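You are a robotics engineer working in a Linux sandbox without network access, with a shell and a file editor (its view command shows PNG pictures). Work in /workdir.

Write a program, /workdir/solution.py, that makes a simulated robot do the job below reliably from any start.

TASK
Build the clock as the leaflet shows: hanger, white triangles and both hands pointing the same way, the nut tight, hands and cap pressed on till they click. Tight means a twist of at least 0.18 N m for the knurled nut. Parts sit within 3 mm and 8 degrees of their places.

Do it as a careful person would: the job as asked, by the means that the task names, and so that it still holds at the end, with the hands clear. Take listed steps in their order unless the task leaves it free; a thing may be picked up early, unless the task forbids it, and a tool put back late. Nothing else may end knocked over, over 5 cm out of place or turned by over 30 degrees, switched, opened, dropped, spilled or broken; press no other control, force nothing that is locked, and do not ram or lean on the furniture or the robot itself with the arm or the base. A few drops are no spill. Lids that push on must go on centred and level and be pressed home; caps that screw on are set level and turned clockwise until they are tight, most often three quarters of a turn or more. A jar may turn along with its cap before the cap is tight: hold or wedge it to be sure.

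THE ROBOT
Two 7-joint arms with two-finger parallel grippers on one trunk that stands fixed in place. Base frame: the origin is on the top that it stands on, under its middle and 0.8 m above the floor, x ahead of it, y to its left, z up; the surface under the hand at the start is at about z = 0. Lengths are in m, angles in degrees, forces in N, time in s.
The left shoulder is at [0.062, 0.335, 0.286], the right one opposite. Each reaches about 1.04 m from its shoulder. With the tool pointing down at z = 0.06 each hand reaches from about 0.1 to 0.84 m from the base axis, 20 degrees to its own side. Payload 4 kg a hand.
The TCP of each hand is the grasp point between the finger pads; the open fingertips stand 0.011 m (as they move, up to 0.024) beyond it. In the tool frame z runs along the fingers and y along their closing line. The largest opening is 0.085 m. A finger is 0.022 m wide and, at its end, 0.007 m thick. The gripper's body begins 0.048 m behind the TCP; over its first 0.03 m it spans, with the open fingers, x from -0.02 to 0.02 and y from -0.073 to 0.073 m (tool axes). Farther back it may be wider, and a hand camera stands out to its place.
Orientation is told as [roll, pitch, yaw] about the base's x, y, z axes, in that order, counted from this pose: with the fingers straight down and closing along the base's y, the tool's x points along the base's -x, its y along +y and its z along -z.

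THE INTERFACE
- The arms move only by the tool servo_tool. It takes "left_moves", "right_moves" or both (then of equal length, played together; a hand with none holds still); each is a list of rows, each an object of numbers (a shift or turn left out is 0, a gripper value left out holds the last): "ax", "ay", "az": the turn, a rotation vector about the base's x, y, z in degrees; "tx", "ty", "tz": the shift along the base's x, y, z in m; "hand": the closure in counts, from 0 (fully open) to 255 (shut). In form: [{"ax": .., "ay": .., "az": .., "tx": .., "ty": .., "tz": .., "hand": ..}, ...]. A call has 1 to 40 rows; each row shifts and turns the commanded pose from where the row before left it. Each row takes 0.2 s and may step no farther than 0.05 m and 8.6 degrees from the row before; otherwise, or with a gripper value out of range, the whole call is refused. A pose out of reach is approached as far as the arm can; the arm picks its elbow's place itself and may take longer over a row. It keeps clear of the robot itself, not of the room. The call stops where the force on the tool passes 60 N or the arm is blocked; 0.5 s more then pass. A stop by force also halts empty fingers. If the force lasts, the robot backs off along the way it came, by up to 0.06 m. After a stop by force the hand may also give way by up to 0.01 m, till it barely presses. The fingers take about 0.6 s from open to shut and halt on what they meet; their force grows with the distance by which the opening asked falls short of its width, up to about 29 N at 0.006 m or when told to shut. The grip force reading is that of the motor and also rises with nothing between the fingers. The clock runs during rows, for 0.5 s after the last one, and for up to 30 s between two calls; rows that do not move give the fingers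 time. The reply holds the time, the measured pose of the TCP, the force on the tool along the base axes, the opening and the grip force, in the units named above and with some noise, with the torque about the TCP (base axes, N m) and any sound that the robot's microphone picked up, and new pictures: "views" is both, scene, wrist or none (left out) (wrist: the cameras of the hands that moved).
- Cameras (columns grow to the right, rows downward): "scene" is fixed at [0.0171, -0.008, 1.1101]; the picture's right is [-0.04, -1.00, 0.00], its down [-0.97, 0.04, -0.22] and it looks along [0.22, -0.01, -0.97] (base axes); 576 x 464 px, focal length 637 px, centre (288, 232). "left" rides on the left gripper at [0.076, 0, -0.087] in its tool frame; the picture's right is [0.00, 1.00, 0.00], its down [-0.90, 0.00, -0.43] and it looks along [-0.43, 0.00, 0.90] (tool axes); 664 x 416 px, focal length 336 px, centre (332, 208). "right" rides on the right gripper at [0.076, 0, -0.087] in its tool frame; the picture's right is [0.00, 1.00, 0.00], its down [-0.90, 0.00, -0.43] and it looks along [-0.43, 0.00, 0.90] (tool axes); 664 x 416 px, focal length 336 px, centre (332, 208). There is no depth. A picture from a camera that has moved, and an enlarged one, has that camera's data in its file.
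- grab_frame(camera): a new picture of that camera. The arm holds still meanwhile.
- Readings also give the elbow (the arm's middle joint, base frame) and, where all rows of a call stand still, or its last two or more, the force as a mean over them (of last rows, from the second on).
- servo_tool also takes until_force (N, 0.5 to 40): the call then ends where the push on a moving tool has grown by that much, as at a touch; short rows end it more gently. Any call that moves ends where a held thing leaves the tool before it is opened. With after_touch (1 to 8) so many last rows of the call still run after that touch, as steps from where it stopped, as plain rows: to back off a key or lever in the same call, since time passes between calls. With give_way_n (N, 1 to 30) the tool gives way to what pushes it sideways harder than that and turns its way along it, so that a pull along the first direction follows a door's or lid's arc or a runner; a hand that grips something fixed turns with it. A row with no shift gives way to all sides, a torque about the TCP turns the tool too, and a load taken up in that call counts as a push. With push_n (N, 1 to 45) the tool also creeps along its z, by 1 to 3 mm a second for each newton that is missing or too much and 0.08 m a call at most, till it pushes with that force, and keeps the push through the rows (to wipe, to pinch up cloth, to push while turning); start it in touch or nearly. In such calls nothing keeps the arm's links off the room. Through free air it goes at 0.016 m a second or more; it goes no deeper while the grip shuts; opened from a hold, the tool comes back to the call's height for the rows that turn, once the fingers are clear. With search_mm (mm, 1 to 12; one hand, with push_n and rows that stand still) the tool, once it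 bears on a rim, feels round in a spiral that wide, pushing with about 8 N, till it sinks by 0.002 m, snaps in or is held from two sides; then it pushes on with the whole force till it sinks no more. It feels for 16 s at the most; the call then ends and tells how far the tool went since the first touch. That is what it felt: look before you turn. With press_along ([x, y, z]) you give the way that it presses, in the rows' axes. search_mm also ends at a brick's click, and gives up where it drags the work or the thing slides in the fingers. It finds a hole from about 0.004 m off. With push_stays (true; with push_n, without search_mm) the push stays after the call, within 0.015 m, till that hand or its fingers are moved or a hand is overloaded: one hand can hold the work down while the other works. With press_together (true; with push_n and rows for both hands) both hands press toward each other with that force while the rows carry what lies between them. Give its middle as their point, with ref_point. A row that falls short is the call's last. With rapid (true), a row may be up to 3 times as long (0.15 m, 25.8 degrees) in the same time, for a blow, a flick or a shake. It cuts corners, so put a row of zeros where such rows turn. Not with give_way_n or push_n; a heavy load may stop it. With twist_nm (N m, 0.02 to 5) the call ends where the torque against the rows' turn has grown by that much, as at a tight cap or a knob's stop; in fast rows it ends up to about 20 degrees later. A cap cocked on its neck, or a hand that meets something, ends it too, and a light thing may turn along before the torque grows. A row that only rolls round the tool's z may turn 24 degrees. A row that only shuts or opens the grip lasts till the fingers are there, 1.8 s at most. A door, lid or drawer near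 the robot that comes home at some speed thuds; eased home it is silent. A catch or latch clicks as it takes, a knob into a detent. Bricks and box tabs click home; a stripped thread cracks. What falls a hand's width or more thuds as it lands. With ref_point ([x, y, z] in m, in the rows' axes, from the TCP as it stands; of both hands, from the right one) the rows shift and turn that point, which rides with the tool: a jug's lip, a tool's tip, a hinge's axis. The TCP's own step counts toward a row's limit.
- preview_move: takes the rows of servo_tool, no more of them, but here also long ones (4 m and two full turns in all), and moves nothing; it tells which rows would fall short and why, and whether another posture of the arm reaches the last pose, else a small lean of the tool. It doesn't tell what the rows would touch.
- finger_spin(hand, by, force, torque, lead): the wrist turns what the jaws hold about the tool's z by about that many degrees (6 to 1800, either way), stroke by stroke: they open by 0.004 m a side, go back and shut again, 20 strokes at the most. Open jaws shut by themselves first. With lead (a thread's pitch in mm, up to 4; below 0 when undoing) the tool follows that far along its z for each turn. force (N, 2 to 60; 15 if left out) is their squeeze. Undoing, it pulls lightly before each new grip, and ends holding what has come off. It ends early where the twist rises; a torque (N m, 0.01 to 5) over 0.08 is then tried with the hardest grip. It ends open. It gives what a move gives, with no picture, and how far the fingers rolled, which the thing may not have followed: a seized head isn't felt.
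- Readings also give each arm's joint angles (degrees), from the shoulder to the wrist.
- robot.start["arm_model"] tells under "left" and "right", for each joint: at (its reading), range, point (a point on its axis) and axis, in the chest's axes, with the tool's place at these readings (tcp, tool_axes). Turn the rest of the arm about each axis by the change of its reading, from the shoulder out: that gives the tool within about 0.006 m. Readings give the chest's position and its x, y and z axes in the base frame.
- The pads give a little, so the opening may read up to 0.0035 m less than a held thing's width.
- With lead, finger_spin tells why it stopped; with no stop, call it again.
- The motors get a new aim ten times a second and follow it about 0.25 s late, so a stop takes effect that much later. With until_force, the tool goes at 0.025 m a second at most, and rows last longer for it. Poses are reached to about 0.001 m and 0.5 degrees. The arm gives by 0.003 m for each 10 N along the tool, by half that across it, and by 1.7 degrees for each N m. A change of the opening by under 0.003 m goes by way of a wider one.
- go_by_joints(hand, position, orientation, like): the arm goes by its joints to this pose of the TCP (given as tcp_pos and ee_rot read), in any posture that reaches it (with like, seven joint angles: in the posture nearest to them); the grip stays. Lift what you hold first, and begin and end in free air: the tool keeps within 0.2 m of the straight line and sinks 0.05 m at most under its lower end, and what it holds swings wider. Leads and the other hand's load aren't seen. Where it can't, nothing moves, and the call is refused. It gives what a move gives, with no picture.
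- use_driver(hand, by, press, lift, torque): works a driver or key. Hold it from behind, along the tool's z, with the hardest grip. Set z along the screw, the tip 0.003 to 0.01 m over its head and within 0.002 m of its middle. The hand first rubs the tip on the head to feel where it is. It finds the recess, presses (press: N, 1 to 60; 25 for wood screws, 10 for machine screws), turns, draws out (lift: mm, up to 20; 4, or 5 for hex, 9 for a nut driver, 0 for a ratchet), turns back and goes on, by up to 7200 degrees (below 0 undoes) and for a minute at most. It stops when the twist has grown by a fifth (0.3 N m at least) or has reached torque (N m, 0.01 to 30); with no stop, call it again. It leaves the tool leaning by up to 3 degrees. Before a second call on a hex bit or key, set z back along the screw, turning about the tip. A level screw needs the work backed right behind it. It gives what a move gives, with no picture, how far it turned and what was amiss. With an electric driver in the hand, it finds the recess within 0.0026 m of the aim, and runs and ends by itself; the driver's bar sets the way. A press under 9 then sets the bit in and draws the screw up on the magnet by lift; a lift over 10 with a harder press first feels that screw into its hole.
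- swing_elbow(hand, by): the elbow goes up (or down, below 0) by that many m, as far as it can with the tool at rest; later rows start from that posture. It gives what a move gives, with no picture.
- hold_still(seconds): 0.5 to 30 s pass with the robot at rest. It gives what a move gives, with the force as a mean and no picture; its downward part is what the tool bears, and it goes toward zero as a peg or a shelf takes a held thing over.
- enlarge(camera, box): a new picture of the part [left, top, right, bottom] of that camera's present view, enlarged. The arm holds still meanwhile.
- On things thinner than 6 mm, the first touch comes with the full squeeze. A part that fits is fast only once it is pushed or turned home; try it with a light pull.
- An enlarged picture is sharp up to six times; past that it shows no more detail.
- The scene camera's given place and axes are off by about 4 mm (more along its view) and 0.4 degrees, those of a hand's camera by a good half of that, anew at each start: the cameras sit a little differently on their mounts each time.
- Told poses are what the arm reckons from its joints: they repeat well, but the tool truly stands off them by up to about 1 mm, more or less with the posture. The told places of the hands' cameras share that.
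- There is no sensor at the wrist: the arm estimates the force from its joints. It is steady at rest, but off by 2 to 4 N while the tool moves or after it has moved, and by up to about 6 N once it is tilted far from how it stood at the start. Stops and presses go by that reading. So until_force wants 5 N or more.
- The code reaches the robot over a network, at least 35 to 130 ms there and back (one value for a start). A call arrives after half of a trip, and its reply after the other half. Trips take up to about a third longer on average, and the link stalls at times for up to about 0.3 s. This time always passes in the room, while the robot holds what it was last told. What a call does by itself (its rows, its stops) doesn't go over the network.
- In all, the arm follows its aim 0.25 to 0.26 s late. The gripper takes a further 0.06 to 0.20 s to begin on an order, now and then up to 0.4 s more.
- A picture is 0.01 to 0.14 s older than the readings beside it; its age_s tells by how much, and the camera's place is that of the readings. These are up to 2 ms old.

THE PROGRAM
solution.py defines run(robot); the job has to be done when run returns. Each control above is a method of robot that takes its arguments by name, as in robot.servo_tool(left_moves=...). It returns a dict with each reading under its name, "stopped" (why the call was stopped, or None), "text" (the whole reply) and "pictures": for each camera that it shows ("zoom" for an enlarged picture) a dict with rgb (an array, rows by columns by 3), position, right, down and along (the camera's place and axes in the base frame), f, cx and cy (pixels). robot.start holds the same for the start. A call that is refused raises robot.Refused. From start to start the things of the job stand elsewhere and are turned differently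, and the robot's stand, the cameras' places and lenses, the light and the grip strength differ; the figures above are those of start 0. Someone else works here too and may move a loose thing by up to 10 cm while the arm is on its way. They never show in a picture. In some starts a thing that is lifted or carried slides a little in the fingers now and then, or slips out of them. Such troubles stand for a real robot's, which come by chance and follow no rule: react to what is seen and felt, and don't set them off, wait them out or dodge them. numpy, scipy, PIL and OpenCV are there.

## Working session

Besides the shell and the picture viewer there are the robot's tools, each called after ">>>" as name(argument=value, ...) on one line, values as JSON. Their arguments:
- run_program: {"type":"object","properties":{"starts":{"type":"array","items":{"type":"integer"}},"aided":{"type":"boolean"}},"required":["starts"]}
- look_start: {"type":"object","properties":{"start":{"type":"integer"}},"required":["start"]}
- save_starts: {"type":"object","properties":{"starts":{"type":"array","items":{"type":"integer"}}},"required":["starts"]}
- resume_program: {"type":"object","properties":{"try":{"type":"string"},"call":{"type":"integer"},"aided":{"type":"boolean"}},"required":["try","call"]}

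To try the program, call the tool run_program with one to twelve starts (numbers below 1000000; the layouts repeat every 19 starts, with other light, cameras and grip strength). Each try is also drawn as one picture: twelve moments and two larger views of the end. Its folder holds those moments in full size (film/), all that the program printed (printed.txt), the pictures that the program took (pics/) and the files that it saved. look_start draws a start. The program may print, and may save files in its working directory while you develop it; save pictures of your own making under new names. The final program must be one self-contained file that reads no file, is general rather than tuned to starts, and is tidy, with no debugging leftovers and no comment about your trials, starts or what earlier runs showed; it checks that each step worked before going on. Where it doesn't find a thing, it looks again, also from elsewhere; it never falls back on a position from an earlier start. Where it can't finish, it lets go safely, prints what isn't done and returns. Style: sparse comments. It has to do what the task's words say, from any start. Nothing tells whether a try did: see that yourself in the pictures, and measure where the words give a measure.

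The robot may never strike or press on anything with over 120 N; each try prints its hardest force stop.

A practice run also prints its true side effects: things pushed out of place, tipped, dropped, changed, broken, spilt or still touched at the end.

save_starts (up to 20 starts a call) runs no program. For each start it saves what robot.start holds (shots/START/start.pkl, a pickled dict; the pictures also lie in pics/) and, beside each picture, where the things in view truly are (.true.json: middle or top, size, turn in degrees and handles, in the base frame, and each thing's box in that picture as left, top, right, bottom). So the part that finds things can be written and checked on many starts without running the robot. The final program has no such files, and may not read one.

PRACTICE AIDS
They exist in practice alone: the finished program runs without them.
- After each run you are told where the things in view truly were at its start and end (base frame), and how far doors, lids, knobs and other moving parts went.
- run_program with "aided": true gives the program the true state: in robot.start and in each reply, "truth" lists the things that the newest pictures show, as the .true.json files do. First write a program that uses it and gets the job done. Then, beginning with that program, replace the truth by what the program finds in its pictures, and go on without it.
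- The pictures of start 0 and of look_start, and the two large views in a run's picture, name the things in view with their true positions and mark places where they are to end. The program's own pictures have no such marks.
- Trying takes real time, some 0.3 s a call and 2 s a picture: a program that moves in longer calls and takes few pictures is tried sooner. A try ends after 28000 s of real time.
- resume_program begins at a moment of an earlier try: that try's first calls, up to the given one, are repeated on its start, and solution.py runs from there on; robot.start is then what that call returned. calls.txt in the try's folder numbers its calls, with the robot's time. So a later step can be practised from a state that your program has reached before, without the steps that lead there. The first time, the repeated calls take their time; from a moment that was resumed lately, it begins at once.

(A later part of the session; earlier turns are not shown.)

```bash
cd /workdir && cat src/f_job.py
```

```text
# ---------------------------------------------------------------- the job

SEATS = {HANGER: MOVEMENT_TOP, RUBBER: .055, STEEL: FACE_TOP, NUT: .074, HOUR: .0772, MINUTE: .088, CAP: .0985}
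TIGHT_SPOTS = {STUD: FACE_TOP, HOUR: HOUR_SHAFT_TOP, MINUTE: SHAFT_TOP, CAP: SHAFT_TOP}
FLAT, CLICKING = (HANGER, RUBBER, STEEL), (HOUR, MINUTE, CAP)
NUT_TWIST, ENOUGH_TWIST, PRESS = .3, .21, 16
NUDGES = [(0, 0), (1, 0), (-1, 0), (0, 1), (0, -1), (1.8, 0), (-1.8, 0), (1, 1.3), (-1, -1.3), (-1, 1.3), (1, -1.3)]


class Builder(Hands):
    def __init__(self, robot):
        super().__init__(robot)
        self.shaft = {}
        self.target = MOVEMENT

    def steps(self):
        return [('finding the parts', self.survey),
                ('hanger', lambda: self.stack(HANGER)),
                ('rubber washer', lambda: self.stack(RUBBER)),
                ('clearing round the movement', self.clear_the_way),
                ('face', self.fit_face),
                ('steel washer', lambda: self.stack(STEEL)),
                ('knurled nut', lambda: self.stack(NUT)),
                ('tightening the nut', self.tighten),
                *((f'stud {i + 1}', lambda hole=hole: self.plug(hole)) for i, hole in enumerate(STUD_HOLES)),
                ('hour hand', lambda: self.stack(HOUR)),
                ('minute hand', lambda: self.stack(MINUTE)),
                ('cap', lambda: self.stack(CAP)),
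                ('last check', self.inspect)]

    # getting to know the bench

    def survey(self):
        self.link.move_together({arm: (at_height(arm.p, max(arm.p[2], .36)), arm.R) for arm in self.arms})
        for arm in self.arms:
            self.use(arm)
            self.bench = self.bench or Bench(self.find_movement(arm))
            self.calibrate(arm, self.bench.frame)
            if arm is self.arms[0]:
                self.bench = Bench(self.shaft[arm])
            arm.obstacles = [self.bench.leaflet]
            for x, yaw, lean in ((.17, 0, 8), (.39, 180, 0)):
                if self.perch(arm, vec(x, .19 * arm.side, .335), [yaw], lean):
                    self.bench.clutter.carve(self.scan(arm, LOOSE), self.bench.board)
        for part in self.bench.parts: print('  part', part.kind.name, part.pose.p.round(4), round(part.pose.tilt), round(part.support, 2))  #dbg

    def find_movement(self, arm):
        for x, y, yaw in ((.37, 0, 180), (.37, .15, 180), (.37, -.12, 180), (.27, .1, 0), (.3, -.1, 0)):
            if not self.perch(arm, vec(x, y, .335), [yaw]):
                continue
            view = self.look(arm)
            for p in sorted(blobs(view, ['dark'], (1200, 5500), (.04, .1), MOVEMENT_TOP), key=lambda p: abs(p[1])):
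                close = self.look(arm, p, .11)
                spins = [Pose(p, turn(Z, a)) for a in range(0, 360, 6)]
                fit = refine([close], MOVEMENT, sweep(close, MOVEMENT, spins, .02, .001)[0][1], (9, 9, 9, .3, .3, 5))
                print(f'   movement {p.round(3)} {fit.pose.p.round(3)} s{fit.support:.2f}')  #dbg
                if fit.support > .55 and fit.gain > 25:
                    return Pose(at_height(fit.pose.p, 0), fit.pose.upright().R)
        raise Failed('the movement is nowhere to be seen')

    def calibrate(self, arm, frame):
        """Learns how the camera sits on the hand, from views of the movement from opposite sides and from above."""
        top = frame @ Pose(MOVEMENT_TOP * Z)
        views, poses = [], []
        for turned in (0, 25, -25):
            for back, yaw in ((.07, 180), (0, 180), (0, 0)):
                R = frame.R @ tool(yaw + turned)
                p = top.p + .105 * Z - back * R[:, 0]
                if self.travel(arm, p, R):
                    self.link.call('hold_still', seconds=1)
                    at_rest = arm.pose
                    view = self.look(arm, top(vec(.008, 0, .012)), .078)
                    arm.brackets.append(at_rest.inverse() @ view.told)
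                    fit = refine([view], MOVEMENT, sweep(view, MOVEMENT, [top], .014)[0][1], (12, 12, 12, .3, .3, 5))
                    if fit.support > .5:
                        views.append(view)
                        poses.append(fit.pose)
            if len(views) >= 3:
                arm.mount, top = calibrate(views, MOVEMENT, poses)
                self.shaft[arm] = Pose(at_height(top.p, 0), top.R)
                print('  mount', (arm.mount * [1e3, 1e3, 1e3, 1, 1, 1]).round(2), top.p.round(4), round(top.yaw, 2), [(b.p * 1e3).round(1) for b in arm.brackets])  #dbg
                return
        raise Failed(f'the {arm.name} camera cannot make out the movement')

    def clear_the_way(self):
        """Moves the loose parts that the face would put out of reach."""
        home = self.bench.seat(FACE_BOTTOM)
        for stand in self.stands(home.p)[:2]:
            self.scan_from(stand, LOOSE)
        for _ in range(12):
            covered = next((part for part in self.bench.parts if not part.placed and part.kind in LOOSE
                            and not self.stays_in_reach(part, home)), None)
            if covered is None:
                return
            self.move_aside(covered)

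    def stays_in_reach(self, part, face):
        beside = block(face, 0, 0, .072, .105, -1, 1, True).distance(part.middle[None])[0]
        if not .012 < beside < .06:
            return beside > .012
        now, later = (plan_grasp(self.bench, self.arms, part, face=pose) for pose in (self.bench.face, face))
        return now is None or later is not None and later.cost < now.cost + 2

    # putting parts in their places

    def stack(self, kind):
        """Puts a part over the shaft."""
        def sight(arm):
            top = self.shaft[arm] @ Pose(MOVEMENT_TOP * Z)
            view = self.look(arm, top.p + (.025 if self.target is MOVEMENT else .04) * Z,
                             .075 if self.target is MOVEMENT else .04)
            start = sweep(view, self.target, [top], .008, .0003)[0][1]
            fit = refine([view], self.target, start, (3, 3, .1, 0, 0, 2 * (self.target is MOVEMENT)), (.6, .4, .25, .2))
            print(f'   shaft {((fit.pose.p - top.p) * 1e3).round(2)} yaw {fit.pose.yaw:.2f} s{fit.support:.2f}')  #dbg
            DEBUG('shaft', view, self.target, fit)  #dbg
            if fit.support > .45:
                self.move_shaft(arm, fit.pose)
            return self.shaft[arm] @ Pose(SEATS[kind] * Z)

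        self.install(kind, self.bench.seat(SEATS[kind]), sight)
        if kind in (HOUR, MINUTE):
            self.target = shaft_above(SEATS[kind] + kind.height, hub=True)

    def move_shaft(self, arm, top):
        """The movement has play in its cradle and the board can slide, so the newest sight of the shaft holds."""
        change = Pose(at_height(top.p, 0), top.R) @ self.shaft[arm].inverse()
        self.shaft = {a: change @ pose for a, pose in self.shaft.items()}
        self.bench.frame = Pose(change(self.bench.frame.p), self.bench.frame.R)

    def plug(self, hole):
        def sight(arm):
            guess = self.bench.face @ Pose(hole)
            return self.see_hole(arm, self.bench.face, hole) or guess

        self.install(STUD, self.bench.face @ Pose(hole), sight)

    def install(self, kind, goal, sight):
        for _ in range(7):
            try:
                arm, held = self.fetch(kind, goal)
                spin = self.best_spin(arm, kind, held, goal)
                place = goal @ spin @ held.inverse()
                above = place.p + (SHAFT_TOP + .014 - goal.p[2]) * Z
                aside = place.R @ vec(-.05, .03 * bool(kind.length), 0)
                if not any(self.travel(arm, above + share * aside, place.R) for share in (1, .5)):
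                    self.set_down(arm, kind, held)
                    continue
                goal = sight(arm)
                self.link.sounds.clear()
                if self.insert(arm, kind, held, goal @ spin) and self.confirm(arm, kind, goal):
                    return
            except Slipped:
                self.recover(kind)
        raise Failed(f'the {kind.name} would not go into its place')

    def best_spin(self, arm, kind, held, goal):
        """How a round part is best turned about its axis for putting it in."""
        solids, options = self.bench.things(), []
        for spin in range(0, 360, 360 if kind.length else 15):
            spin = Pose(0 * Z, turn(Z, spin))
            place = goal @ spin @ held.inverse()
            cost = sum(effort(arm, place.p + d, place.R)[0] for d in (0 * Z, .05 * Z - .05 * place.R[:, 0]))
            cost += min(5, crowding(self.bench, solids, Pose(place.p + .005 * Z, place.R), kind.width + .008, goal.p))
            if kind is NUT:
                cost += abs(wrap(place.yaw - self.first_stroke(arm))) / 20
            options.append((cost, spin))
        return min(options, key=lambda o: o[0])[1]

    def insert(self, arm, kind, held, goal):
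        """Lowers the held part and lets go; if it catches, tries again a little to one side.
        False if it had to be set down instead."""
        entry = TIGHT_SPOTS.get(kind, BUSH_TOP)
        for tries, nudge in enumerate(NUDGES):
            held = self.in_hand(arm, kind, held)
            place = goal @ held.inverse()
            tips = held.local(tip_length(kind.width) * Z)
            if angle(-place.axis, Z) > 16 or not kind.tips - .004 < tips[2] < kind.grip[1] + .001 or abs(tips[0]) > .012:
                break
            p = place.p + place.R @ vec(*nudge, 0) / 1000
            if not tries:
                self.line_up(arm, kind, Pose(p, place.R), goal)
            self.check_grip(arm)
            lowest = p[2] + max(0, -tips[2]) * (kind in (HANGER, STEEL))
            if creep({arm: Pose(p + (entry + .0015 - goal.p[2]) * Z, place.R)}):
                off = arm.p - p  #dbg
                threaded = arm.stir_down(.005, .0008)
                print(f'   stir from {(off[:2] * 1e3).round(2)} to {(arm.p - p + goal.p - entry * Z)[2] * 1e3:.1f} F {arm.force} gap {arm.gap}')  #dbg
                if threaded and kind in (HOUR, MINUTE):
                    self.point(arm, kind, held, goal)
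                if kind is not STUD:
                    way = arm.aim[2] - lowest
                    arm.touch_down(-(way + .002) * Z, expected=way - .0015)
            short = arm.p[2] - lowest
            print(f'   insert {nudge} short {short * 1e3:.1f} rise {(lowest - p[2]) * 1e3:.1f} off {((arm.p - p)[:2] * 1e3).round(2)} F {arm.force} gap {arm.gap} {self.link.sounds}')  #dbg
            down = short < (.004 if kind is STUD else .0025)
            if kind in CLICKING and (down or self.clicked(kind)):
                self.press_on(arm, kind, p[2])
            elif down and kind is NUT and angle(-place.axis, Z) < 3:
                self.spin_nut(arm, 360)
            hung = kind in FLAT and short + goal.p[2] < BUSH_TOP + .005 and tries >= (kind is not RUBBER) * 2
            if down or hung or self.clicked(kind) or arm.gap < arm.least_gap:
                self.let_go(arm, kind.width + .009, at_height(arm.aim, .15))
                return True
            arm.line(at_height(arm.aim, p[2] + entry + .009 - goal.p[2]))
        hole = (arm.pose @ held).p
        if kind in FLAT and tries and hole[2] < SHAFT_TOP - .003:
            self.let_go(arm, kind.width + .009, at_height(arm.aim, .15))
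            return True
        arm.line(at_height(arm.aim, max(arm.aim[2], place.p[2] + SHAFT_TOP + .014 - goal.p[2])))
        self.set_down(arm, kind, held)
        return False

    def line_up(self, arm, kind, place, goal):
        """Brings the part over its place; a stud goes in from outside if the minute hand is in its way."""
        blades = [s for part in self.bench.parts if part.placed and part.kind is MINUTE for s in part.solids()]
        aside = .016 * self.bench.frame.R[:, 0] * (distance(blades, at_height(goal.p, SEATS[MINUTE])[None])[0] < .007)
        arm.line(at_height(place.p + aside * (kind is STUD), arm.aim[2]), place.R)
        arm.trim()
        if kind is STUD and norm(aside):
            arm.line(at_height(arm.aim, place.p[2] + FACE_TOP + .003 - goal.p[2]), step=.01)
            arm.shift(-aside, step=.005)
        elif TIGHT_SPOTS.get(kind, BUSH_TOP) < SHAFT_TOP and kind is not STUD:
            creep({arm: Pose(place.p + (SHAFT_TOP + .008 - goal.p[2]) * Z, place.R)}, steps=[0])

    def point(self, arm, kind, held, goal):
        """Turns a clock hand on the shaft to point the right way, while it still can: once clicked it is fixed."""
        for _ in range(3):
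            held = self.in_hand(arm, kind, held, lifted=False)
            hand = arm.pose @ held
            error = wrap(goal.yaw - hand.yaw)
            print(f'   pointing off by {error:.1f}')  #dbg
            if abs(error) < 1.5:
                return
            arm.line(hand.p + turn(Z, error) @ (arm.aim - hand.p), turn(Z, error) @ arm.aim_R)

    def clicked(self, kind):
        return kind in CLICKING and any('snap' in sound or 'click' in sound for sound in self.link.sounds)

    def press_on(self, arm, kind, seat):
        """Presses until the part clicks. The push stays: a clock that is lifted and dropped throws its studs."""
        level = min(arm.p[2], seat)
        arm.trim()
        for depth in (.0015, .003, .0045):
            arm.line(at_height(arm.aim, level - depth), step=.001)
            print(f'   press {depth} at {(arm.p[2] - seat) * 1e3:.1f} F {arm.force} {self.link.sounds}')  #dbg
            if self.clicked(kind):
                return

    def press_home(self, arm, kind, pose):
        """Presses with the fingertips on top of a part that is on the shaft, then eases off."""
        gap = .0075 * (kind is not CAP)
        arm.set_gap(gap)
        R = align(arm.aim_R[:, 2], -Z) @ arm.aim_R
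        top = pose.p + (kind.height + tip_length(gap)) * Z
        if self.travel(arm, at_height(top, .16), R):
            creep({arm: Pose(top + .005 * Z, R)}, steps=(.012, .005, 0))
            free = arm.force[2]
            for depth in np.arange(.001, .0111, .002):
                arm.line(at_height(arm.aim, top[2] - depth), step=.001)
                print(f'   home {depth:.3f} at {(arm.p[2] - top[2]) * 1e3:.1f} F {arm.force} {self.link.sounds}')  #dbg
                if arm.force[2] - free > PRESS or kind is not CAP and self.clicked(kind):
                    break
            arm.shift((depth + .005) * Z, step=.001)
        arm.line(at_height(arm.aim, .15))
        arm.set_gap(kind.width + .015)

    def seated(self, arm, kind, goal):
        """Looks whether the part lies level and fully down in its place; if so, gives its pose."""
        view = self.look(arm, goal(kind.middle + kind.length / 3 * X), .05 + .7 * kind.length)
        fits, spin, play = {}, 4 * bool(kind.length), .9 if kind.thin else .5
        turns = range(-40, 41, 2) if kind in (HOUR, MINUTE) else range(-2 * spin, 2 * spin + 1, 2)
        for lift in (0, .004, .008, .012, .02) + (-.0015, -.003) * (kind is NUT):
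            poses = [Pose(goal.p + lift * Z, goal.R @ turn(Z, a)) for a in turns]
< truncated lines 275-326 >
... home, but no click was heard')
            pose = self.look_down_on(arm, kind, goal) or (pose if self.clicked(kind) else None)
        if pose:
            self.note(Part(kind, pose, placed=True))
            return True
        view = self.look(arm, goal(kind.middle) + .008 * Z, .07 + kind.length)
        fit = self.recognise(view, kind, goal(kind.middle) + .008 * Z, .025)
        part = Part(kind, fit.pose, fit.support, views=[view])
        print(f'  lies at {fit.pose.p.round(4)} t{fit.pose.tilt:.0f} s{fit.support:.2f}')  #dbg
        if fit.support > .5 and self.bench.could_rest(part):
            part.placed = kind is NUT and self.bench.on_shaft(part.middle) and part.pose.p[2] < BUSH_TOP
            self.note(part)
        return part.placed

    def inspect(self):
        """Puts back any stud that has jumped out of its hole, and tells if something points the wrong way."""
        bench = self.bench
        for _ in range(4):
            arm = self.use(min(self.arms, key=lambda arm: arm.parked))
            arm.set_gap(.085)
            self.see_face(arm)
            empty = STUD_HOLES
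            for yaw in (180, 0, 90):
                if empty and self.perch(arm, at_height(bench.frame.p, .19), bench.frame.yaw + yaw + vec(35, -35)):
                    empty = [hole for hole in empty if not self.seated(arm, STUD, bench.face @ Pose(hole))]
            if not empty:
                break
            for hole in empty:
                bench.parts = [part for part in bench.parts if norm(part.pose.p - bench.face(hole)) > .01]
            for hole in empty:
                self.plug(hole)
        else:
            raise Failed('a stud will not stay in its hole')
        pointing = {part.kind.name: part.pose for part in bench.parts if part.kind.length} | {'face': bench.face}
        for name, pose in pointing.items():
            if abs(error := wrap(pose.yaw - bench.frame.yaw)) > 8:
                raise Failed(f'the {name} points {error:.0f} degrees off')

    # the face

    def see_face(self, arm):
        """Finds the face from above, first near where it was and then farther off."""
        bench = self.bench
        for height, span, radius, spins in ((.24, .19, .015, range(-18, 19, 3)), (.36, .5, .13, range(0, 360, 6))):
            if not self.perch(arm, at_height(bench.face.p, height), bench.frame.yaw + vec(0, 180, 25, 155)):
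                continue
            view = self.look(arm, bench.face.p, span)
            levels = [bench.face.p[2]] if radius < .1 else (FACE_BOTTOM, BOARD_TOP)
            fits = []
            for z in levels:
                poses = [Pose(at_height(bench.face.p, z), turn(Z, bench.face.yaw + a)) for a in spins]
                fits += [refine([view], FACE, pose, (5, 5, .2, .1, .1, 4), (3, 2, 1.5, 1, .6, .5))
                         for _, pose in sweep(view, FACE, poses, radius, .001 + radius / 80)[:3]]
            fit = max(fits, key=lambda f: f.gain)
            print(f'  face {fit.pose.p.round(4)} yaw {fit.pose.yaw:.2f} s{fit.support:.2f}')  #dbg
            DEBUG('face', view, FACE, fit)  #dbg
            if fit.support > .6:
                bench.face = fit.pose.upright()
                return bench.face
        raise Failed('the face is nowhere to be seen')

    def clasp_pose(self, arm, face, out=0.0):
        """The half-open fingers as a V round one end of the face."""
        low = max(face.p[2] - .007, BOARD_TOP + .001) + tip_length(.04)
        return Pose(at_height(face(vec(0, arm.side * (.112 + out), 0)), low), face.R @ tool(-90 * arm.side))

    def see_hole(self, arm, face, hole):
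        """The pose of one of the face's stud holes, or None if it isn't near where it should be."""
        guess, patch = face @ Pose(hole), face_patch(hole)
        view = self.look(arm, guess.p + .006 * Z, .055)
        near = refine([view], patch, sweep(view, patch, [guess], .008, .0004)[0][1], (2, 2, .1, 0, 0, .5))
        fit = refine([view], HOLE, near.pose, (1, 1, .1, 0, 0, 0), (.5, .4, .3, .2))
        print(f'   hole {arm.name} {((near.pose.p - guess.p) * 1e3).round(2)} s{near.support:.2f} {((fit.pose.p - near.pose.p) * 1e3).round(2)} s{fit.support:.2f}')  #dbg
        DEBUG('hole', view, patch, Fit(fit.pose, fit.support))  #dbg
        return None if near.support < .45 else fit.pose if fit.support > .6 else near.pose

    def fit_face(self):
        bench = self.bench
        for _ in range(4):
            face = self.see_face(self.use(self.arms[0]))
            home = bench.seat(FACE_BOTTOM)
            if norm(face.p - home.p) < .003 and abs(wrap(face.yaw - home.yaw)) < 15:
                self.target = shaft_above(.075)
                return
            if self.clasp(face):
                self.carry_face(face)
        raise Failed('the face would not go onto the shaft')

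    def clasp(self, face):
        for arm in self.arms:
            arm.set_gap(.04)
            wide = self.clasp_pose(arm, face, .009)
            if not self.travel(arm, at_height(wide.p, .14), wide.R):
                raise Failed('the face lies where the two hands cannot clasp it')
        ends = {arm: self.see_hole(arm, face, .088 * arm.side * Y) for arm in self.arms}
        if not all(ends.values()):
            return False
        own = {arm: Pose(face.p + (end.p - face(.088 * arm.side * Y)) * (1, 1, 0), face.R) for arm, end in ends.items()}
        creep({arm: self.clasp_pose(arm, own[arm], .009) for arm in own}, steps=(.022, 0))
        before = {arm: arm.force for arm in own}
        for squeeze in (.003, .004, .005, .006):
            poses = {arm: self.clasp_pose(arm, own[arm], -squeeze) for arm in own}
            self.link.move_together({arm: (pose.p, pose.R) for arm, pose in poses.items()}, .003)
            force = np.mean([arm.side * (arm.force - before[arm]) @ face.R[:, 1] for arm in own])
            print(f'   squeeze {squeeze} {force:.1f}', [arm.force - before[arm] for arm in own])  #dbg
            if force > 8:
                break
        return True

    def carry_face(self, face):
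        arms, grip_z = self.arms, np.mean([arm.p[2] for arm in self.arms]) - face.p[2]
        high = SHAFT_TOP + .009
        home = self.bench.seat(high)
        swing = wrap(home.yaw - face.yaw)
        stops = [Pose(face.p + .008 * Z, face.R), Pose(at_height(face.p, high), face.R)]
        stops += [Pose(stops[1].p + t * (home.p - stops[1].p), turn(Z, t * swing) @ face.R)
                  for t in np.linspace(0, 1, math.ceil(abs(swing) / 8) + 2)[1:]]
        for stop in stops:
            change, face = stop @ face.inverse(), stop
            self.link.move_together({arm: (change(arm.aim), change.R @ arm.aim_R) for arm in arms}, .02)
        across, shifts = home.R[:, 1], {}
        for arm in arms:
            end = self.see_hole(arm, face, .088 * arm.side * Y) or face @ Pose(.088 * arm.side * Y)
            shifts[arm] = (self.shaft[arm].p + .088 * arm.side * across - end.p) * (1, 1, 0)
        common = np.mean([shift @ across for shift in shifts.values()])
        shifts = {arm: shift + across * (common - shift @ across) for arm, shift in shifts.items()}
        print('   shifts', [(s * 1e3).round(2) for s in shifts.values()])  #dbg
        self.lower_face({arm: arm.p + shifts[arm] for arm in arms}, across, grip_z)
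        outward = {arm: arm.aim + .014 * arm.side * home.R[:, 1] for arm in arms}
        self.link.move_together({arm: (p, arm.aim_R) for arm, p in outward.items()}, .004)
        self.link.move_together({arm: (at_height(p, .16), arm.aim_R) for arm, p in outward.items()})
        self.bench.face = Pose(at_height(home.p, FACE_BOTTOM), home.R)

    def lower_face(self, places, across, grip_z):
        """places: where the hands must be, seen from above, for the face's hole to be over the shaft."""
        arms = self.arms
        for nudge in NUDGES:
            wanted = {arm: p + vec(*nudge, 0) / 1000 for arm, p in places.items()}
            for z in ((SHAFT_TOP + .004, BUSH_TOP + .008) if nudge == NUDGES[0] else ()) + (BUSH_TOP + .005, BUSH_TOP + .0015):
                errors = {arm: wanted[arm] - arm.p for arm in arms}
                common = np.mean([e @ across for e in errors.values()])
                self.link.move_together({arm: (at_height(arm.aim + .85 * (e + across * (common - e @ across)), z + grip_z),
                                               arm.aim_R) for arm, e in errors.items()}, .01)
            for _ in range(2):
                self.link.move_together({arm: (at_height(arm.aim, FACE_BOTTOM - .002 + grip_z), arm.aim_R) for arm in arms},
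                                        until_force=6)
                short = np.mean([arm.p[2] for arm in arms]) - grip_z - FACE_BOTTOM
                print(f'   lower {nudge} short {short * 1e3:.1f}', [((arm.p - wanted[arm])[:2] * 1e3).round(2) for arm in arms], [arm.force for arm in arms])  #dbg
                if short < .002:
                    return
                if abs(short + FACE_BOTTOM - BUSH_TOP) < .003:
                    break
            self.link.move_together({arm: (at_height(arm.aim, BUSH_TOP + .008 + grip_z), arm.aim_R) for arm in arms})

    # the nut

    def first_stroke(self, arm):
        """The tool's yaw from which a stroke swings the camera round the side that faces away from the other arm."""
        return self.bench.frame.yaw + (100 if arm.side > 0 else 20)

    def spin_nut(self, arm, by, force=15, twist=NUT_TWIST):
        """Gives the twist at which the nut stalled, or 0 if it still turns."""
        reply = self.link.call('finger_spin', hand=arm.name, by=by, force=force, torque=twist, lead=1)
        print('   spin', re.findall(r'fingers rolled.*', reply['text'], re.S), arm.p, round(arm.pose.yaw), self.link.sounds[-2:])  #dbg
        arm.sync()
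        why = reply['stopped'] or ''
        return twist if 'torque asked' in why else max(map(float, re.findall(r'(\d\.\d+) N m', why)), default=0)

    def brace_pose(self, arm, lean, out, bias=0.0):
        """The open fingers as a V round one end of the face, leaning away from the shaft.
        bias: by how much the V stands ahead of the face's proper turn, as the nut drags the face along."""
        face = Pose(self.bench.face.p, turn(Z, self.bench.frame.yaw + bias))
        R = face.R @ tool(-90 * arm.side, -lean)
        corner = face(vec(0, arm.side * (.0918 - .007 * math.tan(math.radians(lean)) + out), -.007))
        return Pose(corner - R @ vec(-.011, 0, tip_length(.07)), R)

    def brace(self, arm, lean, bias):
        arm.set_gap(.07)
        wide = self.brace_pose(arm, lean, .014, bias)
        return (self.travel(arm, wide.p + .075 * Z, wide.R) and arm.line(wide.p)
                and arm.line(self.brace_pose(arm, lean, -.0015, bias).p, step=.002))

    def unbrace(self, arm):
        arm.shift(.012 * arm.side * self.bench.face.R[:, 1], step=.004)
        arm.shift(.075 * Z)

    def see_nut(self, arm, nut):
        """From straight above the shaft; the nut's height shows because the camera looks at a slant."""
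        view = self.look(arm, nut.middle, .05)
        heights = [Pose(at_height(self.shaft[arm].p, z)) for z in np.arange(.064, .0791, .001)]
        fit = max((refine([view], NUT.shape, pose, (.5, .5, 2, .2, .2, 0))
                   for _, pose in sweep(view, NUT.shape, heights, .001, .0004)[:3]), key=lambda f: f.gain)
        print(f'   nut {fit.pose.p.round(4)} s{fit.support:.2f}')  #dbg
        DEBUG('nut', view, NUT.shape, fit)  #dbg
        if fit.support > .4:
            nut.pose = fit.pose

    def reach_nut(self, arm, nut):
        arm.set_gap(.036)
        R = tool(self.first_stroke(arm) - 180)
        if not self.travel(arm, at_height(self.shaft[arm].p, .15), R):
            raise Failed('the nut is out of reach')
        self.see_nut(arm, nut)
        creep({arm: Pose(at_height(self.shaft[arm].p, nut.pose.p[2] + .002 + tip_length(NUT.width)), R)}, steps=(.012, .004, 0))

    def choose_holder(self):
        options = []
        for arm in self.arms:
            for lean in (33, 28, 23, 18, 13):
                pose = self.brace_pose(arm, lean, 0)
                options += [(strain + (33 - lean) / 12 - .5 * arm.parked, arm, lean)
                            for strain, _ in arm.postures(pose.p, pose.R)]
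        if not options:
            raise Failed('no hand can hold the face')
        return min(options, key=lambda o: o[0])[1:]

    def screw_down(self, arm):
        """Turns the nut until it stalls and a second try with the hardest grip bears that out; gives the twist."""
        stalls, level = [], arm.p[2]
        for _ in range(7):
            if (twist := self.spin_nut(arm, 1800)) >= ENOUGH_TWIST:
                stalls.append(twist)
                if len(stalls) > 1 or self.spin_nut(arm, 40, 60, ENOUGH_TWIST):
                    break
            level = max(level - .002, FACE_TOP + .004 + tip_length(NUT.width))
            if arm.p[2] > level + .001:
                arm.line(at_height(arm.aim, level), step=.003)
        return max(stalls, default=0)

    def tighten(self):
        """One hand keeps the face from turning along while the other spins the nut."""
        nut = next(part for part in self.bench.parts if part.kind is NUT)
        holder, lean = self.choose_holder()
        arm, bias = self.use(self.other(holder)), 2.5
        self.see_face(arm)
        print('  holder', holder.name, lean)  #dbg
        for allowed in (3, 5, 7, 8):
            self.reach_nut(arm, nut)
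            arm.set_gap(NUT.width - NUT.squeeze)
            if not self.brace(holder, lean, bias):
                raise Failed('the face cannot be held')
            twist = self.screw_down(arm)
            self.unbrace(holder)
            arm.line(at_height(arm.aim, .15))
            self.see_nut(arm, nut)
            error = wrap(self.see_face(self.use(arm)).yaw - self.bench.frame.yaw)
            if twist and nut.pose.p[2] < FACE_TOP + .005 and abs(error) < allowed:
                print(f'the nut is tight at about {twist} N m')
                return
            bias = float(np.clip(bias - error, -2, 7))
        raise Failed('the nut would not go tight with the face pointing the right way')

    def stand_clear(self):
        """Puts down whatever is still held and takes both hands away."""
        for arm in self.arms:
            arm.sync()
            if not arm.parked:
                arm.line(at_height(arm.p, max(arm.p[2], .16)))
        for arm in self.arms:
            if len(arm.load):
                with suppress(Failed):
                    self.set_down(arm, *arm.holding)
            self.park(arm)


def run(robot):
    builder = Builder(robot)
    steps = builder.steps()
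    for done, (name, step) in enumerate(steps):
        try:
            step()
        except Exception as failure:
            print(f'{failure}; not done:', ', '.join(name for name, _ in steps[done:]))
            break
        print('done:', name)
    builder.stand_clear()
```

```bash
cd /workdir && sed -n 270,330p src/f_job.py
```

```text
        view = self.look(arm, goal(kind.middle + kind.length / 3 * X), .05 + .7 * kind.length)
        fits, spin, play = {}, 4 * bool(kind.length), .9 if kind.thin else .5
        turns = range(-40, 41, 2) if kind in (HOUR, MINUTE) else range(-2 * spin, 2 * spin + 1, 2)
        for lift in (0, .004, .008, .012, .02) + (-.0015, -.003) * (kind is NUT):
            poses = [Pose(goal.p + lift * Z, goal.R @ turn(Z, a)) for a in turns]
            fits[lift] = refine([view], kind.shape, sweep(view, kind.shape, poses, play / 1000, .0003)[0][1],
                                (play, play, .3, .3, .3, spin), (1, .8, .6, .4, .25, .25))
        lift = max(fits, key=lambda lift: fits[lift].support + .08 * (lift <= 0))
        fit = fits[lift]
        off, askew = goal.local(fit.pose.p), wrap(fit.pose.yaw - goal.yaw)
        print(f'  seated {kind.name} off {(off * 1e3).round(1)} yaw {askew:.1f} tilt {fit.pose.tilt:.1f}', np.round([f.support for f in fits.values()], 2))  #dbg
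        DEBUG('seated', view, kind.shape, fit)  #dbg
        down = lift <= .004 * (kind in (STEEL, STUD))
        if down and fit.support > .4 and norm(off[:2]) < .003 and (kind is not HANGER or abs(askew) < 6):
            return fits[min(lift, 0)].pose

    def look_down_on(self, arm, kind, goal):
        """Sees whether a part is seated, if need be from a second side."""
        above = at_height(goal(kind.middle + kind.length / 3 * X), max(goal.p[2] + .075, .145))
        arm.line(above + .012 * arm.aim_R[:, 0] * (1, 1, 0))
        if pose := self.seated(arm, kind, goal):
            return pose
        R = arm.aim_R
        if self.perch(arm, above + .01 * Z, heading(-R[:, 0]) + vec(90, -90)):
            pose = self.seated(arm, kind, goal)
            if not pose:
                self.travel(arm, above, R)
        return pose

    def tamp(self, arm, kind, goal):
        """Works a flat part that hangs on the bush down, with a fingertip on either side of the shaft."""
        arm.set_gap(.0115)
        R = align(arm.aim_R[:, 2], -Z) @ arm.aim_R
        over = at_height(goal.p, BUSH_TOP + kind.height + .003 + tip_length(.0115))
        way = BUSH_TOP + .003 - goal.p[2]
        if self.travel(arm, at_height(over, .16), R):
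            for radius in (.0014, .0007, .002):
                creep({arm: Pose(over, R)}, steps=(.012, .006, .003, 0))
                arm.stir_down(.007, radius)
                arm.touch_down(at_height(arm.aim, over[2] - way - .001) - arm.aim, 8)
                print(f'   tamp {radius} short {(arm.p[2] - over[2] + way) * 1e3:.1f} F {arm.force}')  #dbg
                if arm.p[2] < over[2] - way + .003:
                    break
        arm.line(at_height(arm.aim, .15))
        arm.set_gap(kind.width + .015)

    def confirm(self, arm, kind, goal):
        pose = self.look_down_on(arm, kind, goal)
        if not pose and kind in FLAT:
            self.tamp(arm, kind, goal)
            pose = self.look_down_on(arm, kind, goal)
        if self.clicked(kind):
            pose = pose or goal
        if pose and (kind is CAP or kind in CLICKING and not self.clicked(kind)):
            self.press_home(arm, kind, pose)
            if not self.clicked(kind):
                print(f'the {kind.name} is pressed home, but no click was heard')
            pose = self.look_down_on(arm, kind, goal) or (pose if self.clicked(kind) else None)
        if pose:
            self.note(Part(kind, pose, placed=True))
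            return True
```

```bash
cd /workdir && cat src/e_hands.py
```

```text
# ---------------------------------------------------------------- moving about, looking and handling

class Slipped(Failed):
    """The part is no longer between the fingers."""


SURE = .68


def along_sight(view, hand, pose, middle, before, may_slide):
    """One camera hardly tells how far off a held part is. It is taken to lie as deep in the fingers as before,
    unless the picture shows it shifted the way it would slide, or at a quite different size."""
    seen = pose(middle)
    ray = unit(seen - view.camera.p)
    down = unit(hand.R @ (-hand.R[2] * (1, 0, 1)))
    across = down - ray * (down @ ray)
    shift = (seen - before) @ unit(across)
    if may_slide and shift > .0008 and norm(across) > .3:
        before = before + down * shift / norm(across)
    change = (before - seen) @ hand.axis
    return Pose(pose.p + ray * change / (ray @ hand.axis), pose.R) if abs(change) < .005 else pose


class Hands:
    def __init__(self, robot):
        self.link = Link(robot)
        self.arms = [Arm(self.link, name) for name in ('left', 'right')]
        self.bench = None
        self.shunned, self.mirages = [], []

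    def other(self, arm):
        return self.arms[arm is self.arms[0]]

    # moving

    def is_clear(self, arm, pose, solids):
        points = pose(np.r_[gripper(round(arm.gap, 2))[0][::3], arm.load])
        if self.bench is None:
            return points[:, 2].min() > .29
        return (points[:, 2].min() > .088 and distance(solids, points).min() > .014
                and self.bench.clutter.distance(points).min() > .02)

    def route(self, arm, goal, q):
        """The way the joints would take by turning evenly, raised or pushed out where something stands in it."""
        start, solids = Pose(arm.aim, arm.aim_R), self.bench.things() if self.bench else []
        n = max(2, math.ceil(np.abs(q - arm.q).max() / 7), math.ceil(norm(goal.p - start.p) / .025))
        shares = np.linspace(0, 1, n + 1)
        path = [Pose(*arm.forward(arm.q + t * (q - arm.q))[:2]) for t in shares]
        misses = [np.r_[want.p - got.p, turn_between(got.R, want.R)] for want, got in ((start, path[0]), (goal, path[-1]))]
        fixes = [(1 - t) * misses[0] + t * misses[1] for t in shares]
        path = [Pose(pose.p + fix[:3], turn(fix[3:]) @ pose.R) for pose, fix in zip(path, fixes)]
        detours = [way * k * .015 for way in (Z, X) for k in range(17)]
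        lifts = np.array([next((d for d in detours if self.is_clear(arm, Pose(pose.p + d, pose.R), solids)), 0 * Z)
                          for pose in path])
        lifts = ndimage.uniform_filter1d(ndimage.maximum_filter1d(lifts, 5, 0), 3, 0)
        return [Pose(pose.p + lift, pose.R) for pose, lift in zip(path, lifts)] + [goal]

    def travel(self, arm, p, R):
        q = effort(arm, p, R)[1]
        if q is None:
            return False
        path = self.route(arm, Pose(p, R), q)
        if arm.can_follow(path) and arm.follow(path):
            arm.trim()
            return True
        self.check_grip(arm)
        if not arm.line(at_height(arm.aim, max(arm.aim[2], .24))):
            arm.line(vec(.33, arm.aim[1] / 2, max(arm.aim[2], .24)))
        above = at_height(p, max(p[2], .24))
        q = effort(arm, above, R)[1]
        arrived = q is not None and arm.swing(above, R, q) and arm.can_go(p) and arm.line(p)
        self.check_grip(arm)
        return arrived

    def perch(self, arm, p, yaws, lean=0):
        """Brings the hand to a place, turned whichever of the given ways is easiest."""
        turns = sorted((tool(yaw, lean) for yaw in yaws), key=lambda R: effort(arm, p, R)[0])
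        return any(self.travel(arm, p, R) for R in turns[:3])

    def park(self, arm):
        if not arm.parked:
            arm.parked = self.perch(arm, vec(.17, .66 * arm.side, .38), arm.side * vec(150, 90, 30))

    def use(self, arm):
        self.park(self.other(arm))
        return arm

    def nearest_arm(self, p):
        return max(self.arms, key=lambda arm: arm.side * p[1] - .08 * arm.parked)

    def check_grip(self, arm):
        if len(arm.load) and arm.gap < arm.least_gap:
            raise Slipped

    # looking

    def look(self, arm, at=None, span=.06, level=None):
        """A picture without the fingers and, given a height, without the firm things that stand above it."""
        view = arm.look(at, span)
        if arm.ground is None and at is None:
            arm.ground = view.table_tint
        for link in finger_links(round(arm.gap, 3)):
            view.hide(arm.pose(link))
        if level is not None:
            view.hide_behind(self.bench.walls(), level)
        return view

    def settle(self, view, kind, fit):
        """One picture hardly tells how far off a part is, so it is put on whatever it can lie on."""
        pose, eye = fit.pose, view.camera.p
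        centre = pose(kind.middle)
        doubt = .03 * norm(centre - eye) + .002
        if pose.tilt < 30 or pose.tilt > 150 and not kind.length:
            R = pose.upright().R if pose.tilt < 90 else turn(X, 180)
            if rest := self.bench.lay(eye, kind, Pose(centre - R @ kind.middle, R)):
                flat = refine([view], kind.shape, rest, (3, 3, .1, 0, 0, 5 * bool(kind.length)))
                near = norm(rest(kind.middle) - centre) < doubt
                if flat.support > fit.support * (.97 if pose.leans else .85) or near and not pose.leans:
                    return flat
        rest = self.bench.lay(eye, kind, pose)
        if rest and pose.leans and norm(rest.p - pose.p) < 1.5 * doubt:
            return Fit(rest, fit.support, fit.gain)
        return Fit(pose, .85 * fit.support * (centre[2] > -.008), fit.gain)

    def recognise(self, view, kind, middle, radius, known=None):
        """Finds a part in an enlarged picture. Earlier pictures of a known part help where it lies at a slant."""
        fits = identify(view, kind, middle, radius, known and known.pose)[:4]
        if not fits:
            return Fit(Pose(middle))
        best = self.settle(view, kind, fits[0])
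        if best.pose.leans and known and known.views:
            earlier = max(known.views, key=lambda v: angle(v.camera.p - middle, view.camera.p - middle))
            both = max((triangulate(view, earlier, kind.shape, fit) for fit in fits), key=lambda fit: fit.gain)
            here = rate([view], kind.shape, kind.plainest(both.pose))
            print(f'   alone {best.pose.p.round(4)} s{best.support:.2f} t{best.pose.tilt:.0f} both {both.pose.p.round(4)} s{both.support:.2f}/{here.support:.2f} t{both.pose.tilt:.0f} base {angle(earlier.camera.p - middle, view.camera.p - middle):.0f}')  #dbg
            if both.support > .55 and here.support > .88 * fits[0].support:
                wide_base = angle(earlier.camera.p - middle, view.camera.p - middle) > 20
                laid = self.settle(view, kind, here)
                return here if wide_base and norm(laid.pose(kind.middle) - here.pose(kind.middle)) > .003 else laid
        return best

    def scan(self, arm, kinds, level=.012, alone=.5, slack=1):
        """Takes a wide picture, and an enlarged one of each patch in it that might be a part not yet found.
        slack widens what passes for the patch of a part."""
        bench, close_ups = self.bench, []
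        view = self.look(arm, level=level + .012)
        view.hide_behind([bench.leaflet], .002)
        bench.parts = [part for part in bench.parts if not self.gone(view, part)]
        for kind in sorted(kinds, key=lambda k: -k.size):
            area, extent = vec(*kind.area), vec(.4 * kind.length, 1.4 * (kind.length + kind.width + kind.height / 2))
            for p in blobs(view, kind.colours, area * (1 / slack, slack), extent * (1 / slack, slack), level, alone):
                known = [s for part in bench.parts if part.trust > SURE and (slack == 1 or part.kind is kind)
                         for s in part.solids()]
                refuted = sum(k is kind and norm((q - p)[:2]) < .015 for k, q in self.mirages) > (slack > 1)
                if not self.missing(kind) or refuted or not bench.could_lie_at(p) or distance(known, p[None])[0] < .005:
                    continue
                close = next((c for at, c in close_ups if norm(at - p) < .01), None)
                if close is None:
                    close = self.look(arm, p, .085, level + .012)
                    close_ups.append((p, close))
                fit = self.recognise(close, kind, p, .008 * slack + .55 * kind.length)
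                print(f'   scan {kind.name} {p.round(3)} s{fit.support:.2f} g{fit.gain:.0f} t{fit.pose.tilt:.0f} z{fit.pose.p[2]:.3f}')  #dbg
                part = Part(kind, fit.pose, fit.support, views=[close])
                if fit.support > .6 and close.share(part.top) > .65 and bench.could_rest(part):
                    self.note(part)
        return view

    def gone(self, view, part):
        """Whether a wide picture shows nothing but bare wood where a part lay."""
        if part.placed or view.share(part.points) < 1 or self.bench.sees(view.camera.p, part) < 1:
            return False
        inside = view.silhouette(part.kind.shape, part.pose, view.hidden.shape) > 0
        around = cv2.dilate(inside.astype(np.uint8), np.ones((5, 5), np.uint8)) > 0
        bare = view.colours['table'][inside].mean() > .85 and painted(view, part.kind)[around].sum() < .1 * inside.sum()
        if bare: print('   gone', part.kind.name, part.pose.p)  #dbg
        return bare

    def note(self, part):
        """Enters a part in the list, which keeps of each kind only as many as the kit has, the likeliest ones."""
        kept = [p for p in self.bench.parts if p is not part and (p.placed or norm(p.middle - part.middle) > .008)]
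        same = sorted((p for p in kept + [part] if p.kind is part.kind), key=lambda p: -p.trust)
        self.bench.parts = [p for p in kept + [part] if p not in same[LOOSE.get(part.kind, 1):]]

    def missing(self, kind):
        return sum(part.kind is kind and part.trust > SURE for part in self.bench.parts) < LOOSE.get(kind, 1)

    def stands(self, around):
        """Where to look from, as place, yaw and the height looked at; those near a given place come first."""
        frame, face = self.bench.frame, self.bench.face
        near = at_height(np.clip(around, (.22, -.4, 0), (frame.p[0] + .1, .4, 1)), .27)
        stands = [(near, 0, .012), (near, 180, .012), (at_height(frame.p, .25), 180, .07)]
        stands += [(vec(x, y, .32), yaw, .012) for y in sorted((-.3, -.1, .1, .3), key=lambda y: abs(y - around[1]))
                   for x, yaw in ((.2, 0), (.39, 180))]
        return stands + [(face(vec(x, y, .1)), yaw, .012)
                         for x, y, yaw in ((-.1, 0, 0), (0, -.13, 90), (0, .13, -90), (.07, 0, 180))]

    def scan_from(self, stand, kinds, slack=1):
        p, yaw, level = stand
        arm = self.use(self.nearest_arm(p))
        arm.set_gap(.085)
        if self.perch(arm, p, (yaw, yaw + 25, yaw - 25), 5 * (p[0] < .3)):
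            self.scan(arm, kinds, level, .2 * (slack == 1 and level < .05), slack)

    def search(self, kind, around):
        """Looks for a part that is not where it was: close by, all over the bench, and then again less choosily."""
        for slack in (1, 2.5):
            for stand in self.stands(around):
                self.scan_from(stand, [kind], slack)
                for part in self.bench.loose(kind):
                    if part.trust <= SURE and len(part.views) == 1 and not self.examine(part):
                        self.forget(part)
                if not self.missing(kind):
                    return
            if self.bench.loose(kind):
                return

    def forget(self, part):
        self.mirages.append((part.kind, part.middle))
        self.bench.parts = [other for other in self.bench.parts if other is not part]

    def spot(self, arm, part):
        """A fresh look at a part from close by; False if it isn't there, None if it is hidden from here."""
        kind = part.kind
        if self.bench.sees((arm.pose @ arm.bracket).p, part) < .7:
            return None
        view = self.look(arm, part.pose(kind.middle + kind.length / 3 * X), .045 + .8 * kind.length, part.middle[2] + .007)
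        if view.share(part.top) < .4:
            print('   hidden')  #dbg
            return None
        fit = self.recognise(view, kind, part.middle, .016, part)
        print(f'   spot {kind.name} {fit.pose.p.round(4)} s{fit.support:.2f} t{fit.pose.tilt:.0f}')  #dbg
        DEBUG('spot', view, kind.shape, fit)  #dbg
        found = fit.support > .5 and view.share(Part(kind, fit.pose).top) > .35
        if found:
            part.pose, part.support, part.views = fit.pose, fit.support, part.views[-3:] + [view]
            self.note(part)
        return found

    def vantages(self, part):
        """Poses of the hands from which a part can be seen, the best first."""
        options, solids = [], self.bench.things()
        for arm, yaw, lean, far in product(self.arms, range(0, 360, 30), (0, 12, -20, -35), (.2, .26, .33)):
            R = tool(yaw, lean)
            eye = part.middle - far * R @ unit(vec(-.25, 0, 1))
            pose = Pose(eye - R @ arm.bracket.p, R)
            shown = self.bench.sees(eye, part)
            if shown > .7 and self.is_clear(arm, pose, solids):
                cost = effort(arm, pose.p, R)[0] + 8 * (1 - shown) + abs(lean) / 30 + 8 * far + .6 * arm.parked
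                options.append((cost + max(-2 * arm.side * pose.p[1], 0), arm, pose))
        return [(arm, pose) for cost, arm, pose in sorted(options, key=lambda o: o[0]) if cost < math.inf]

    def examine(self, part):
        """Looks at a part from where nothing is in the way, and from a second side if that leaves any doubt."""
        print('  examine', part.kind.name, part.pose.p)  #dbg
        tried, sights = [], []
        for arm, pose in self.vantages(part):
            if len(tried) < 4 and all(abs(wrap(pose.yaw - yaw)) > 70 for yaw in tried):
                tried.append(pose.yaw)
                self.use(arm).set_gap(.06)
                if self.travel(arm, pose.p, pose.R) and (seen := self.spot(arm, part)) is not None:
                    sights.append(seen)
                    if len(sights) > 1 or seen and part.support > .8 and not part.pose.leans:
                        break
        return any(sights)

    def in_hand(self, arm, kind, held, lifted=True):
        """Where the part now sits in the tool's axes."""
        self.check_grip(arm)
        view = arm.look(arm.pose(held(kind.middle + kind.length / 3 * X)), .04 + .7 * kind.length)
        hand, pivot = arm.pose, Pose(held(kind.middle))
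        rolls = range(-30, 31, 3) if kind in (HOUR, MINUTE) else (0,)
        swings = (10, 22, 36, 50, 64, 78) if kind.length or kind.thin else (10, 22, 36)
        rolled, swung = ([hand @ Pose(pivot.p, R) @ pivot.inverse() @ held for R in turns] for turns in (
            [turn(held.axis, b) for b in rolls],
            [turn(Y, side * a) @ turn(held.axis, b) for a in swings for side in (1, -1) for b in rolls[::2]]))
        starts = sweep(view, kind.shape, rolled, .006)[:1] + sweep(view, kind.shape, swung, .008)[:3]
        spin = 8 * bool(kind.length)
        steady = refine([view], kind.shape, starts[0][1], (4, .5, 1, 0, 0, spin), frame=hand.R)
        free = max((refine([view], kind.shape, pose, (4, .5, 5, .5, 10, spin), frame=hand.R) for _, pose in starts),
                   key=lambda fit: fit.gain)
        margin = .15 if kind is STEEL else .04  # tipped the other way, a plain ring looks much the same
        turned = angle(free.pose.axis, steady.pose.axis) > 3 and free.support > steady.support + margin
        askew = kind.length and angle(free.pose.axis, -hand.axis) > 20
        fit = free if turned or askew else steady
        a, b, was = hand.inverse() @ steady.pose, hand.inverse() @ free.pose, held  #dbg
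        if fit.support > .45:
            pose = fit.pose if askew else along_sight(view, hand, fit.pose, kind.middle, hand(pivot.p), lifted)
            if kind.bore:
                start = sweep(view, kind.bore, [pose], .002, .0002)[0][1]
                hole = refine([view], kind.bore, start, (1, 1, .1, 0, 0, 0), (.5, .4, .3), hand.R)
                pose = hole.pose if hole.support > .5 else pose
            held = hand.inverse() @ pose
        print(f'   hand {kind.name} was {(was.p*1e3).round(1)} now {(held.p*1e3).round(1)} steady z{a.p[2]*1e3:.1f} s{steady.support:.2f} free z{b.p[2]*1e3:.1f} s{free.support:.2f} turn {angle(a.axis, b.axis):.1f}{"!" * bool(turned)} gap {arm.gap}')  #dbg
        DEBUG('hand', view, kind.shape, Fit(hand @ held, fit.support))  #dbg
        arm.load, arm.holding = held(kind.points), (kind, held)
        return held

    # handling

    def pick(self, part, goal=None):
        """Takes a part up. Returns the grasp and the part's pose in the tool, or None if it must be tried anew."""
        grasp = self.approach(part, goal)
        if grasp and self.close_in(part, grasp) and (held := self.grip(part, grasp)):
            return grasp, self.lift(part, grasp, held)

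    def approach(self, part, goal):
        """Brings a hand over a part, and settles how to take it by what it sees from there."""
        grasp, examined = None, False
        for _ in range(6):
            before, grasp = grasp, plan_grasp(self.bench, self.arms, part, goal, self.shunned, present=grasp)
            if grasp:
                print(f'  grasp {part.kind.name} {grasp.arm.name} cost {grasp.cost:.1f} direct {grasp.direct} slant {angle(-grasp.pose.axis, Z):.0f} yaw {grasp.pose.yaw:.0f} open {grasp.opening} p {grasp.pose.p.round(4)}')  #dbg
                if not before or before.arm is not grasp.arm or before.opening != grasp.opening:
                    self.use(grasp.arm).set_gap(grasp.opening)
                if before and before.arm is grasp.arm and norm(turn_between(before.pose.R, grasp.pose.R)) < 25:
                    return grasp
                if not self.travel(grasp.arm, grasp.hover, grasp.pose.R):
                    return self.shun(grasp, 2)
                if self.spot(grasp.arm, part) or examined:
                    continue
            elif examined:
                return self.make_room(part)
            if not self.examine(part):
                self.forget(part)
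                return self.search(part.kind, part.middle)
            grasp, examined = None, True

    def close_in(self, part, grasp):
        """Goes most of the way and corrects the grasp by a last look; False if that shows something else."""
        arm, planned = grasp.arm, part.pose
        if not (arm.line(grasp.hover, grasp.pose.R) and arm.can_go(grasp.pose.p) and arm.line(grasp.back(.035))):
            arm.line(grasp.hover)
            return self.shun(grasp, 2)
        lost = self.spot(arm, part) is False and not grasp.strikes
        R = part.pose.R @ planned.R.T if part.kind.length else align(planned.axis, part.pose.axis)
        if lost or norm(part.pose.p - planned.p) > .005 or norm(turn_between(np.eye(3), R)) > 12:
            arm.line(grasp.hover)
            return self.shun(grasp)
        grasp.pose = Pose(part.pose.p + R @ (grasp.pose.p - planned.p), R @ grasp.pose.R)
        return True

    def grip(self, part, grasp):
        arm, kind = grasp.arm, part.kind
        way = grasp.pose.axis
        arm.trim()
        creep({arm: grasp.pose}, way, [.012])
        scraping = kind.thin and (grasp.pose(tip_length(kind.width) * Z) - part.pose.p)[2] > 0
        if arm.touch_down(grasp.back(-.005 * scraping) - arm.aim, 6, .0115 if scraping else .009):
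            if (grasp.pose.p - arm.p) @ way > .003:
                arm.line(grasp.hover)
                return self.shun(grasp, 2)
            print(f'   touched {(grasp.pose.p - arm.p) @ way:.4f} F {arm.force}')  #dbg
            if not scraping:
                arm.shift(-way * .0015)
        arm.set_gap(kind.width - kind.squeeze)
        held = arm.pose.inverse() @ part.pose
        axis = unit(held.axis * (1, 0, 1))
        R = align(held.axis, axis) @ held.R
        held = Pose(held(kind.middle) * (1, 0, 1) - R @ kind.middle, R)
        arm.load, arm.holding, arm.least_gap = held(kind.points), (kind, held), kind.width - .7 * kind.squeeze
        print(f'   gripped gap {arm.gap} force {arm.reading("grasp_force")} at {(arm.p - grasp.pose.p).round(4)}')  #dbg
        if not arm.least_gap < arm.gap < kind.width + .003:
            self.let_go(arm, grasp.opening, grasp.hover)
            return self.shun(grasp)
        self.bench.parts.remove(part)
        return self.in_hand(arm, kind, held, lifted=False)

    def lift(self, part, grasp, held):
        arm = grasp.arm
        if self.bench.on_shaft(part.middle):
            arm.shift((SHAFT_TOP + .01 - part.pose.p[2]) * Z, step=.004)
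        elif arm.line(grasp.back(.012), step=.006):
            arm.line(grasp.hover, step=.03)
        return self.in_hand(arm, part.kind, held)

    def shun(self, grasp, strikes=1):
        """After two strikes a grasp is not tried again."""
        print('  shun', strikes)  #dbg
        self.shunned += [grasp] * strikes

    def make_room(self, part):
        """No grip is free: moves the nearest loose neighbour away, or lets the shunned grips be tried again."""
        near = [p for p in self.bench.parts if p is not part and not p.placed and p.kind in LOOSE
                and distance(p.solids(), part.middle[None])[0] < .05
                and plan_grasp(self.bench, self.arms, p, shunned=self.shunned)]
        if near:
            self.move_aside(min(near, key=lambda p: distance(p.solids(), part.middle[None])[0]))
        elif self.shunned:
            self.shunned = []
        else:
            raise Failed(f'the {part.kind.name} lies where no hand can take it')

    def let_go(self, arm, gap, back_to):
        arm.load = arm.load[:0]
        arm.set_gap(gap)
        arm.line(arm.aim + .012 * unit(back_to - arm.aim), step=.006)
        arm.line(back_to)

    def set_down(self, arm, kind, held):
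        tried = []
        while len(tried) < 5 and (pose := plan_set_down(self.bench, arm, kind, held, tried)):
            tried.append(pose.p)
            if not (self.travel(arm, pose.p + .1 * Z, pose.R) and arm.can_go(pose.p)):
                continue
            before, held = held, self.in_hand(arm, kind, held)
            if angle(before.axis, held.axis) > 5 and len(tried) < 3:
                continue
            sag = max(0, pose(before(kind.points))[:, 2].min() - pose(held(kind.points))[:, 2].min())
            arm.line(pose.p + (.006 + sag) * Z, step=.03)
            self.check_grip(arm)
            if arm.touch_down(-(.008 + sag) * Z, 5):
                arm.shift(.0013 * Z)
            self.note(Part(kind, arm.pose @ held))
            print(f'  set down {kind.name} {(arm.pose @ held).p.round(4)} tilt {(arm.pose @ held).tilt:.0f} short {(arm.p - pose.p)[2]:.4f}')  #dbg
            self.let_go(arm, kind.width + .012, arm.aim - .04 * pose.axis + .07 * Z)
            return
        raise Failed(f'no free place for the {kind.name}')

    def recover(self, kind):
        """After a slip: looks for the part from where it fell."""
        arm = next(arm for arm in self.arms if len(arm.load))
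        print(f'the {kind.name} slipped out of the {arm.name} hand')
        arm.load, fell = arm.load[:0], arm.p
        arm.sync()
        arm.line(at_height(arm.p, max(arm.p[2], .15)))
        self.search(kind, fell)

    def move_aside(self, part):
        try:
            if taken := self.pick(part):
                self.set_down(taken[0].arm, part.kind, taken[1])
        except Slipped:
            self.recover(part.kind)

    def fetch(self, kind, goal):
        """Gets a part into a hand, gripped along its axis; one that lies badly is first set down better."""
        for _ in range(20):
            if not self.bench.loose(kind):
                self.search(kind, goal.p)
            if not self.bench.loose(kind):
                raise Failed(f'the {kind.name} is nowhere to be seen')
            part = min(self.bench.loose(kind), key=lambda p: norm(p.middle - goal.p) + (p.trust < SURE))
            if taken := self.pick(part, goal):
                grasp, held = taken
                if grasp.direct:
                    return grasp.arm, held
                self.set_down(grasp.arm, kind, held)
        raise Failed(f'the {kind.name} could not be picked up')
```

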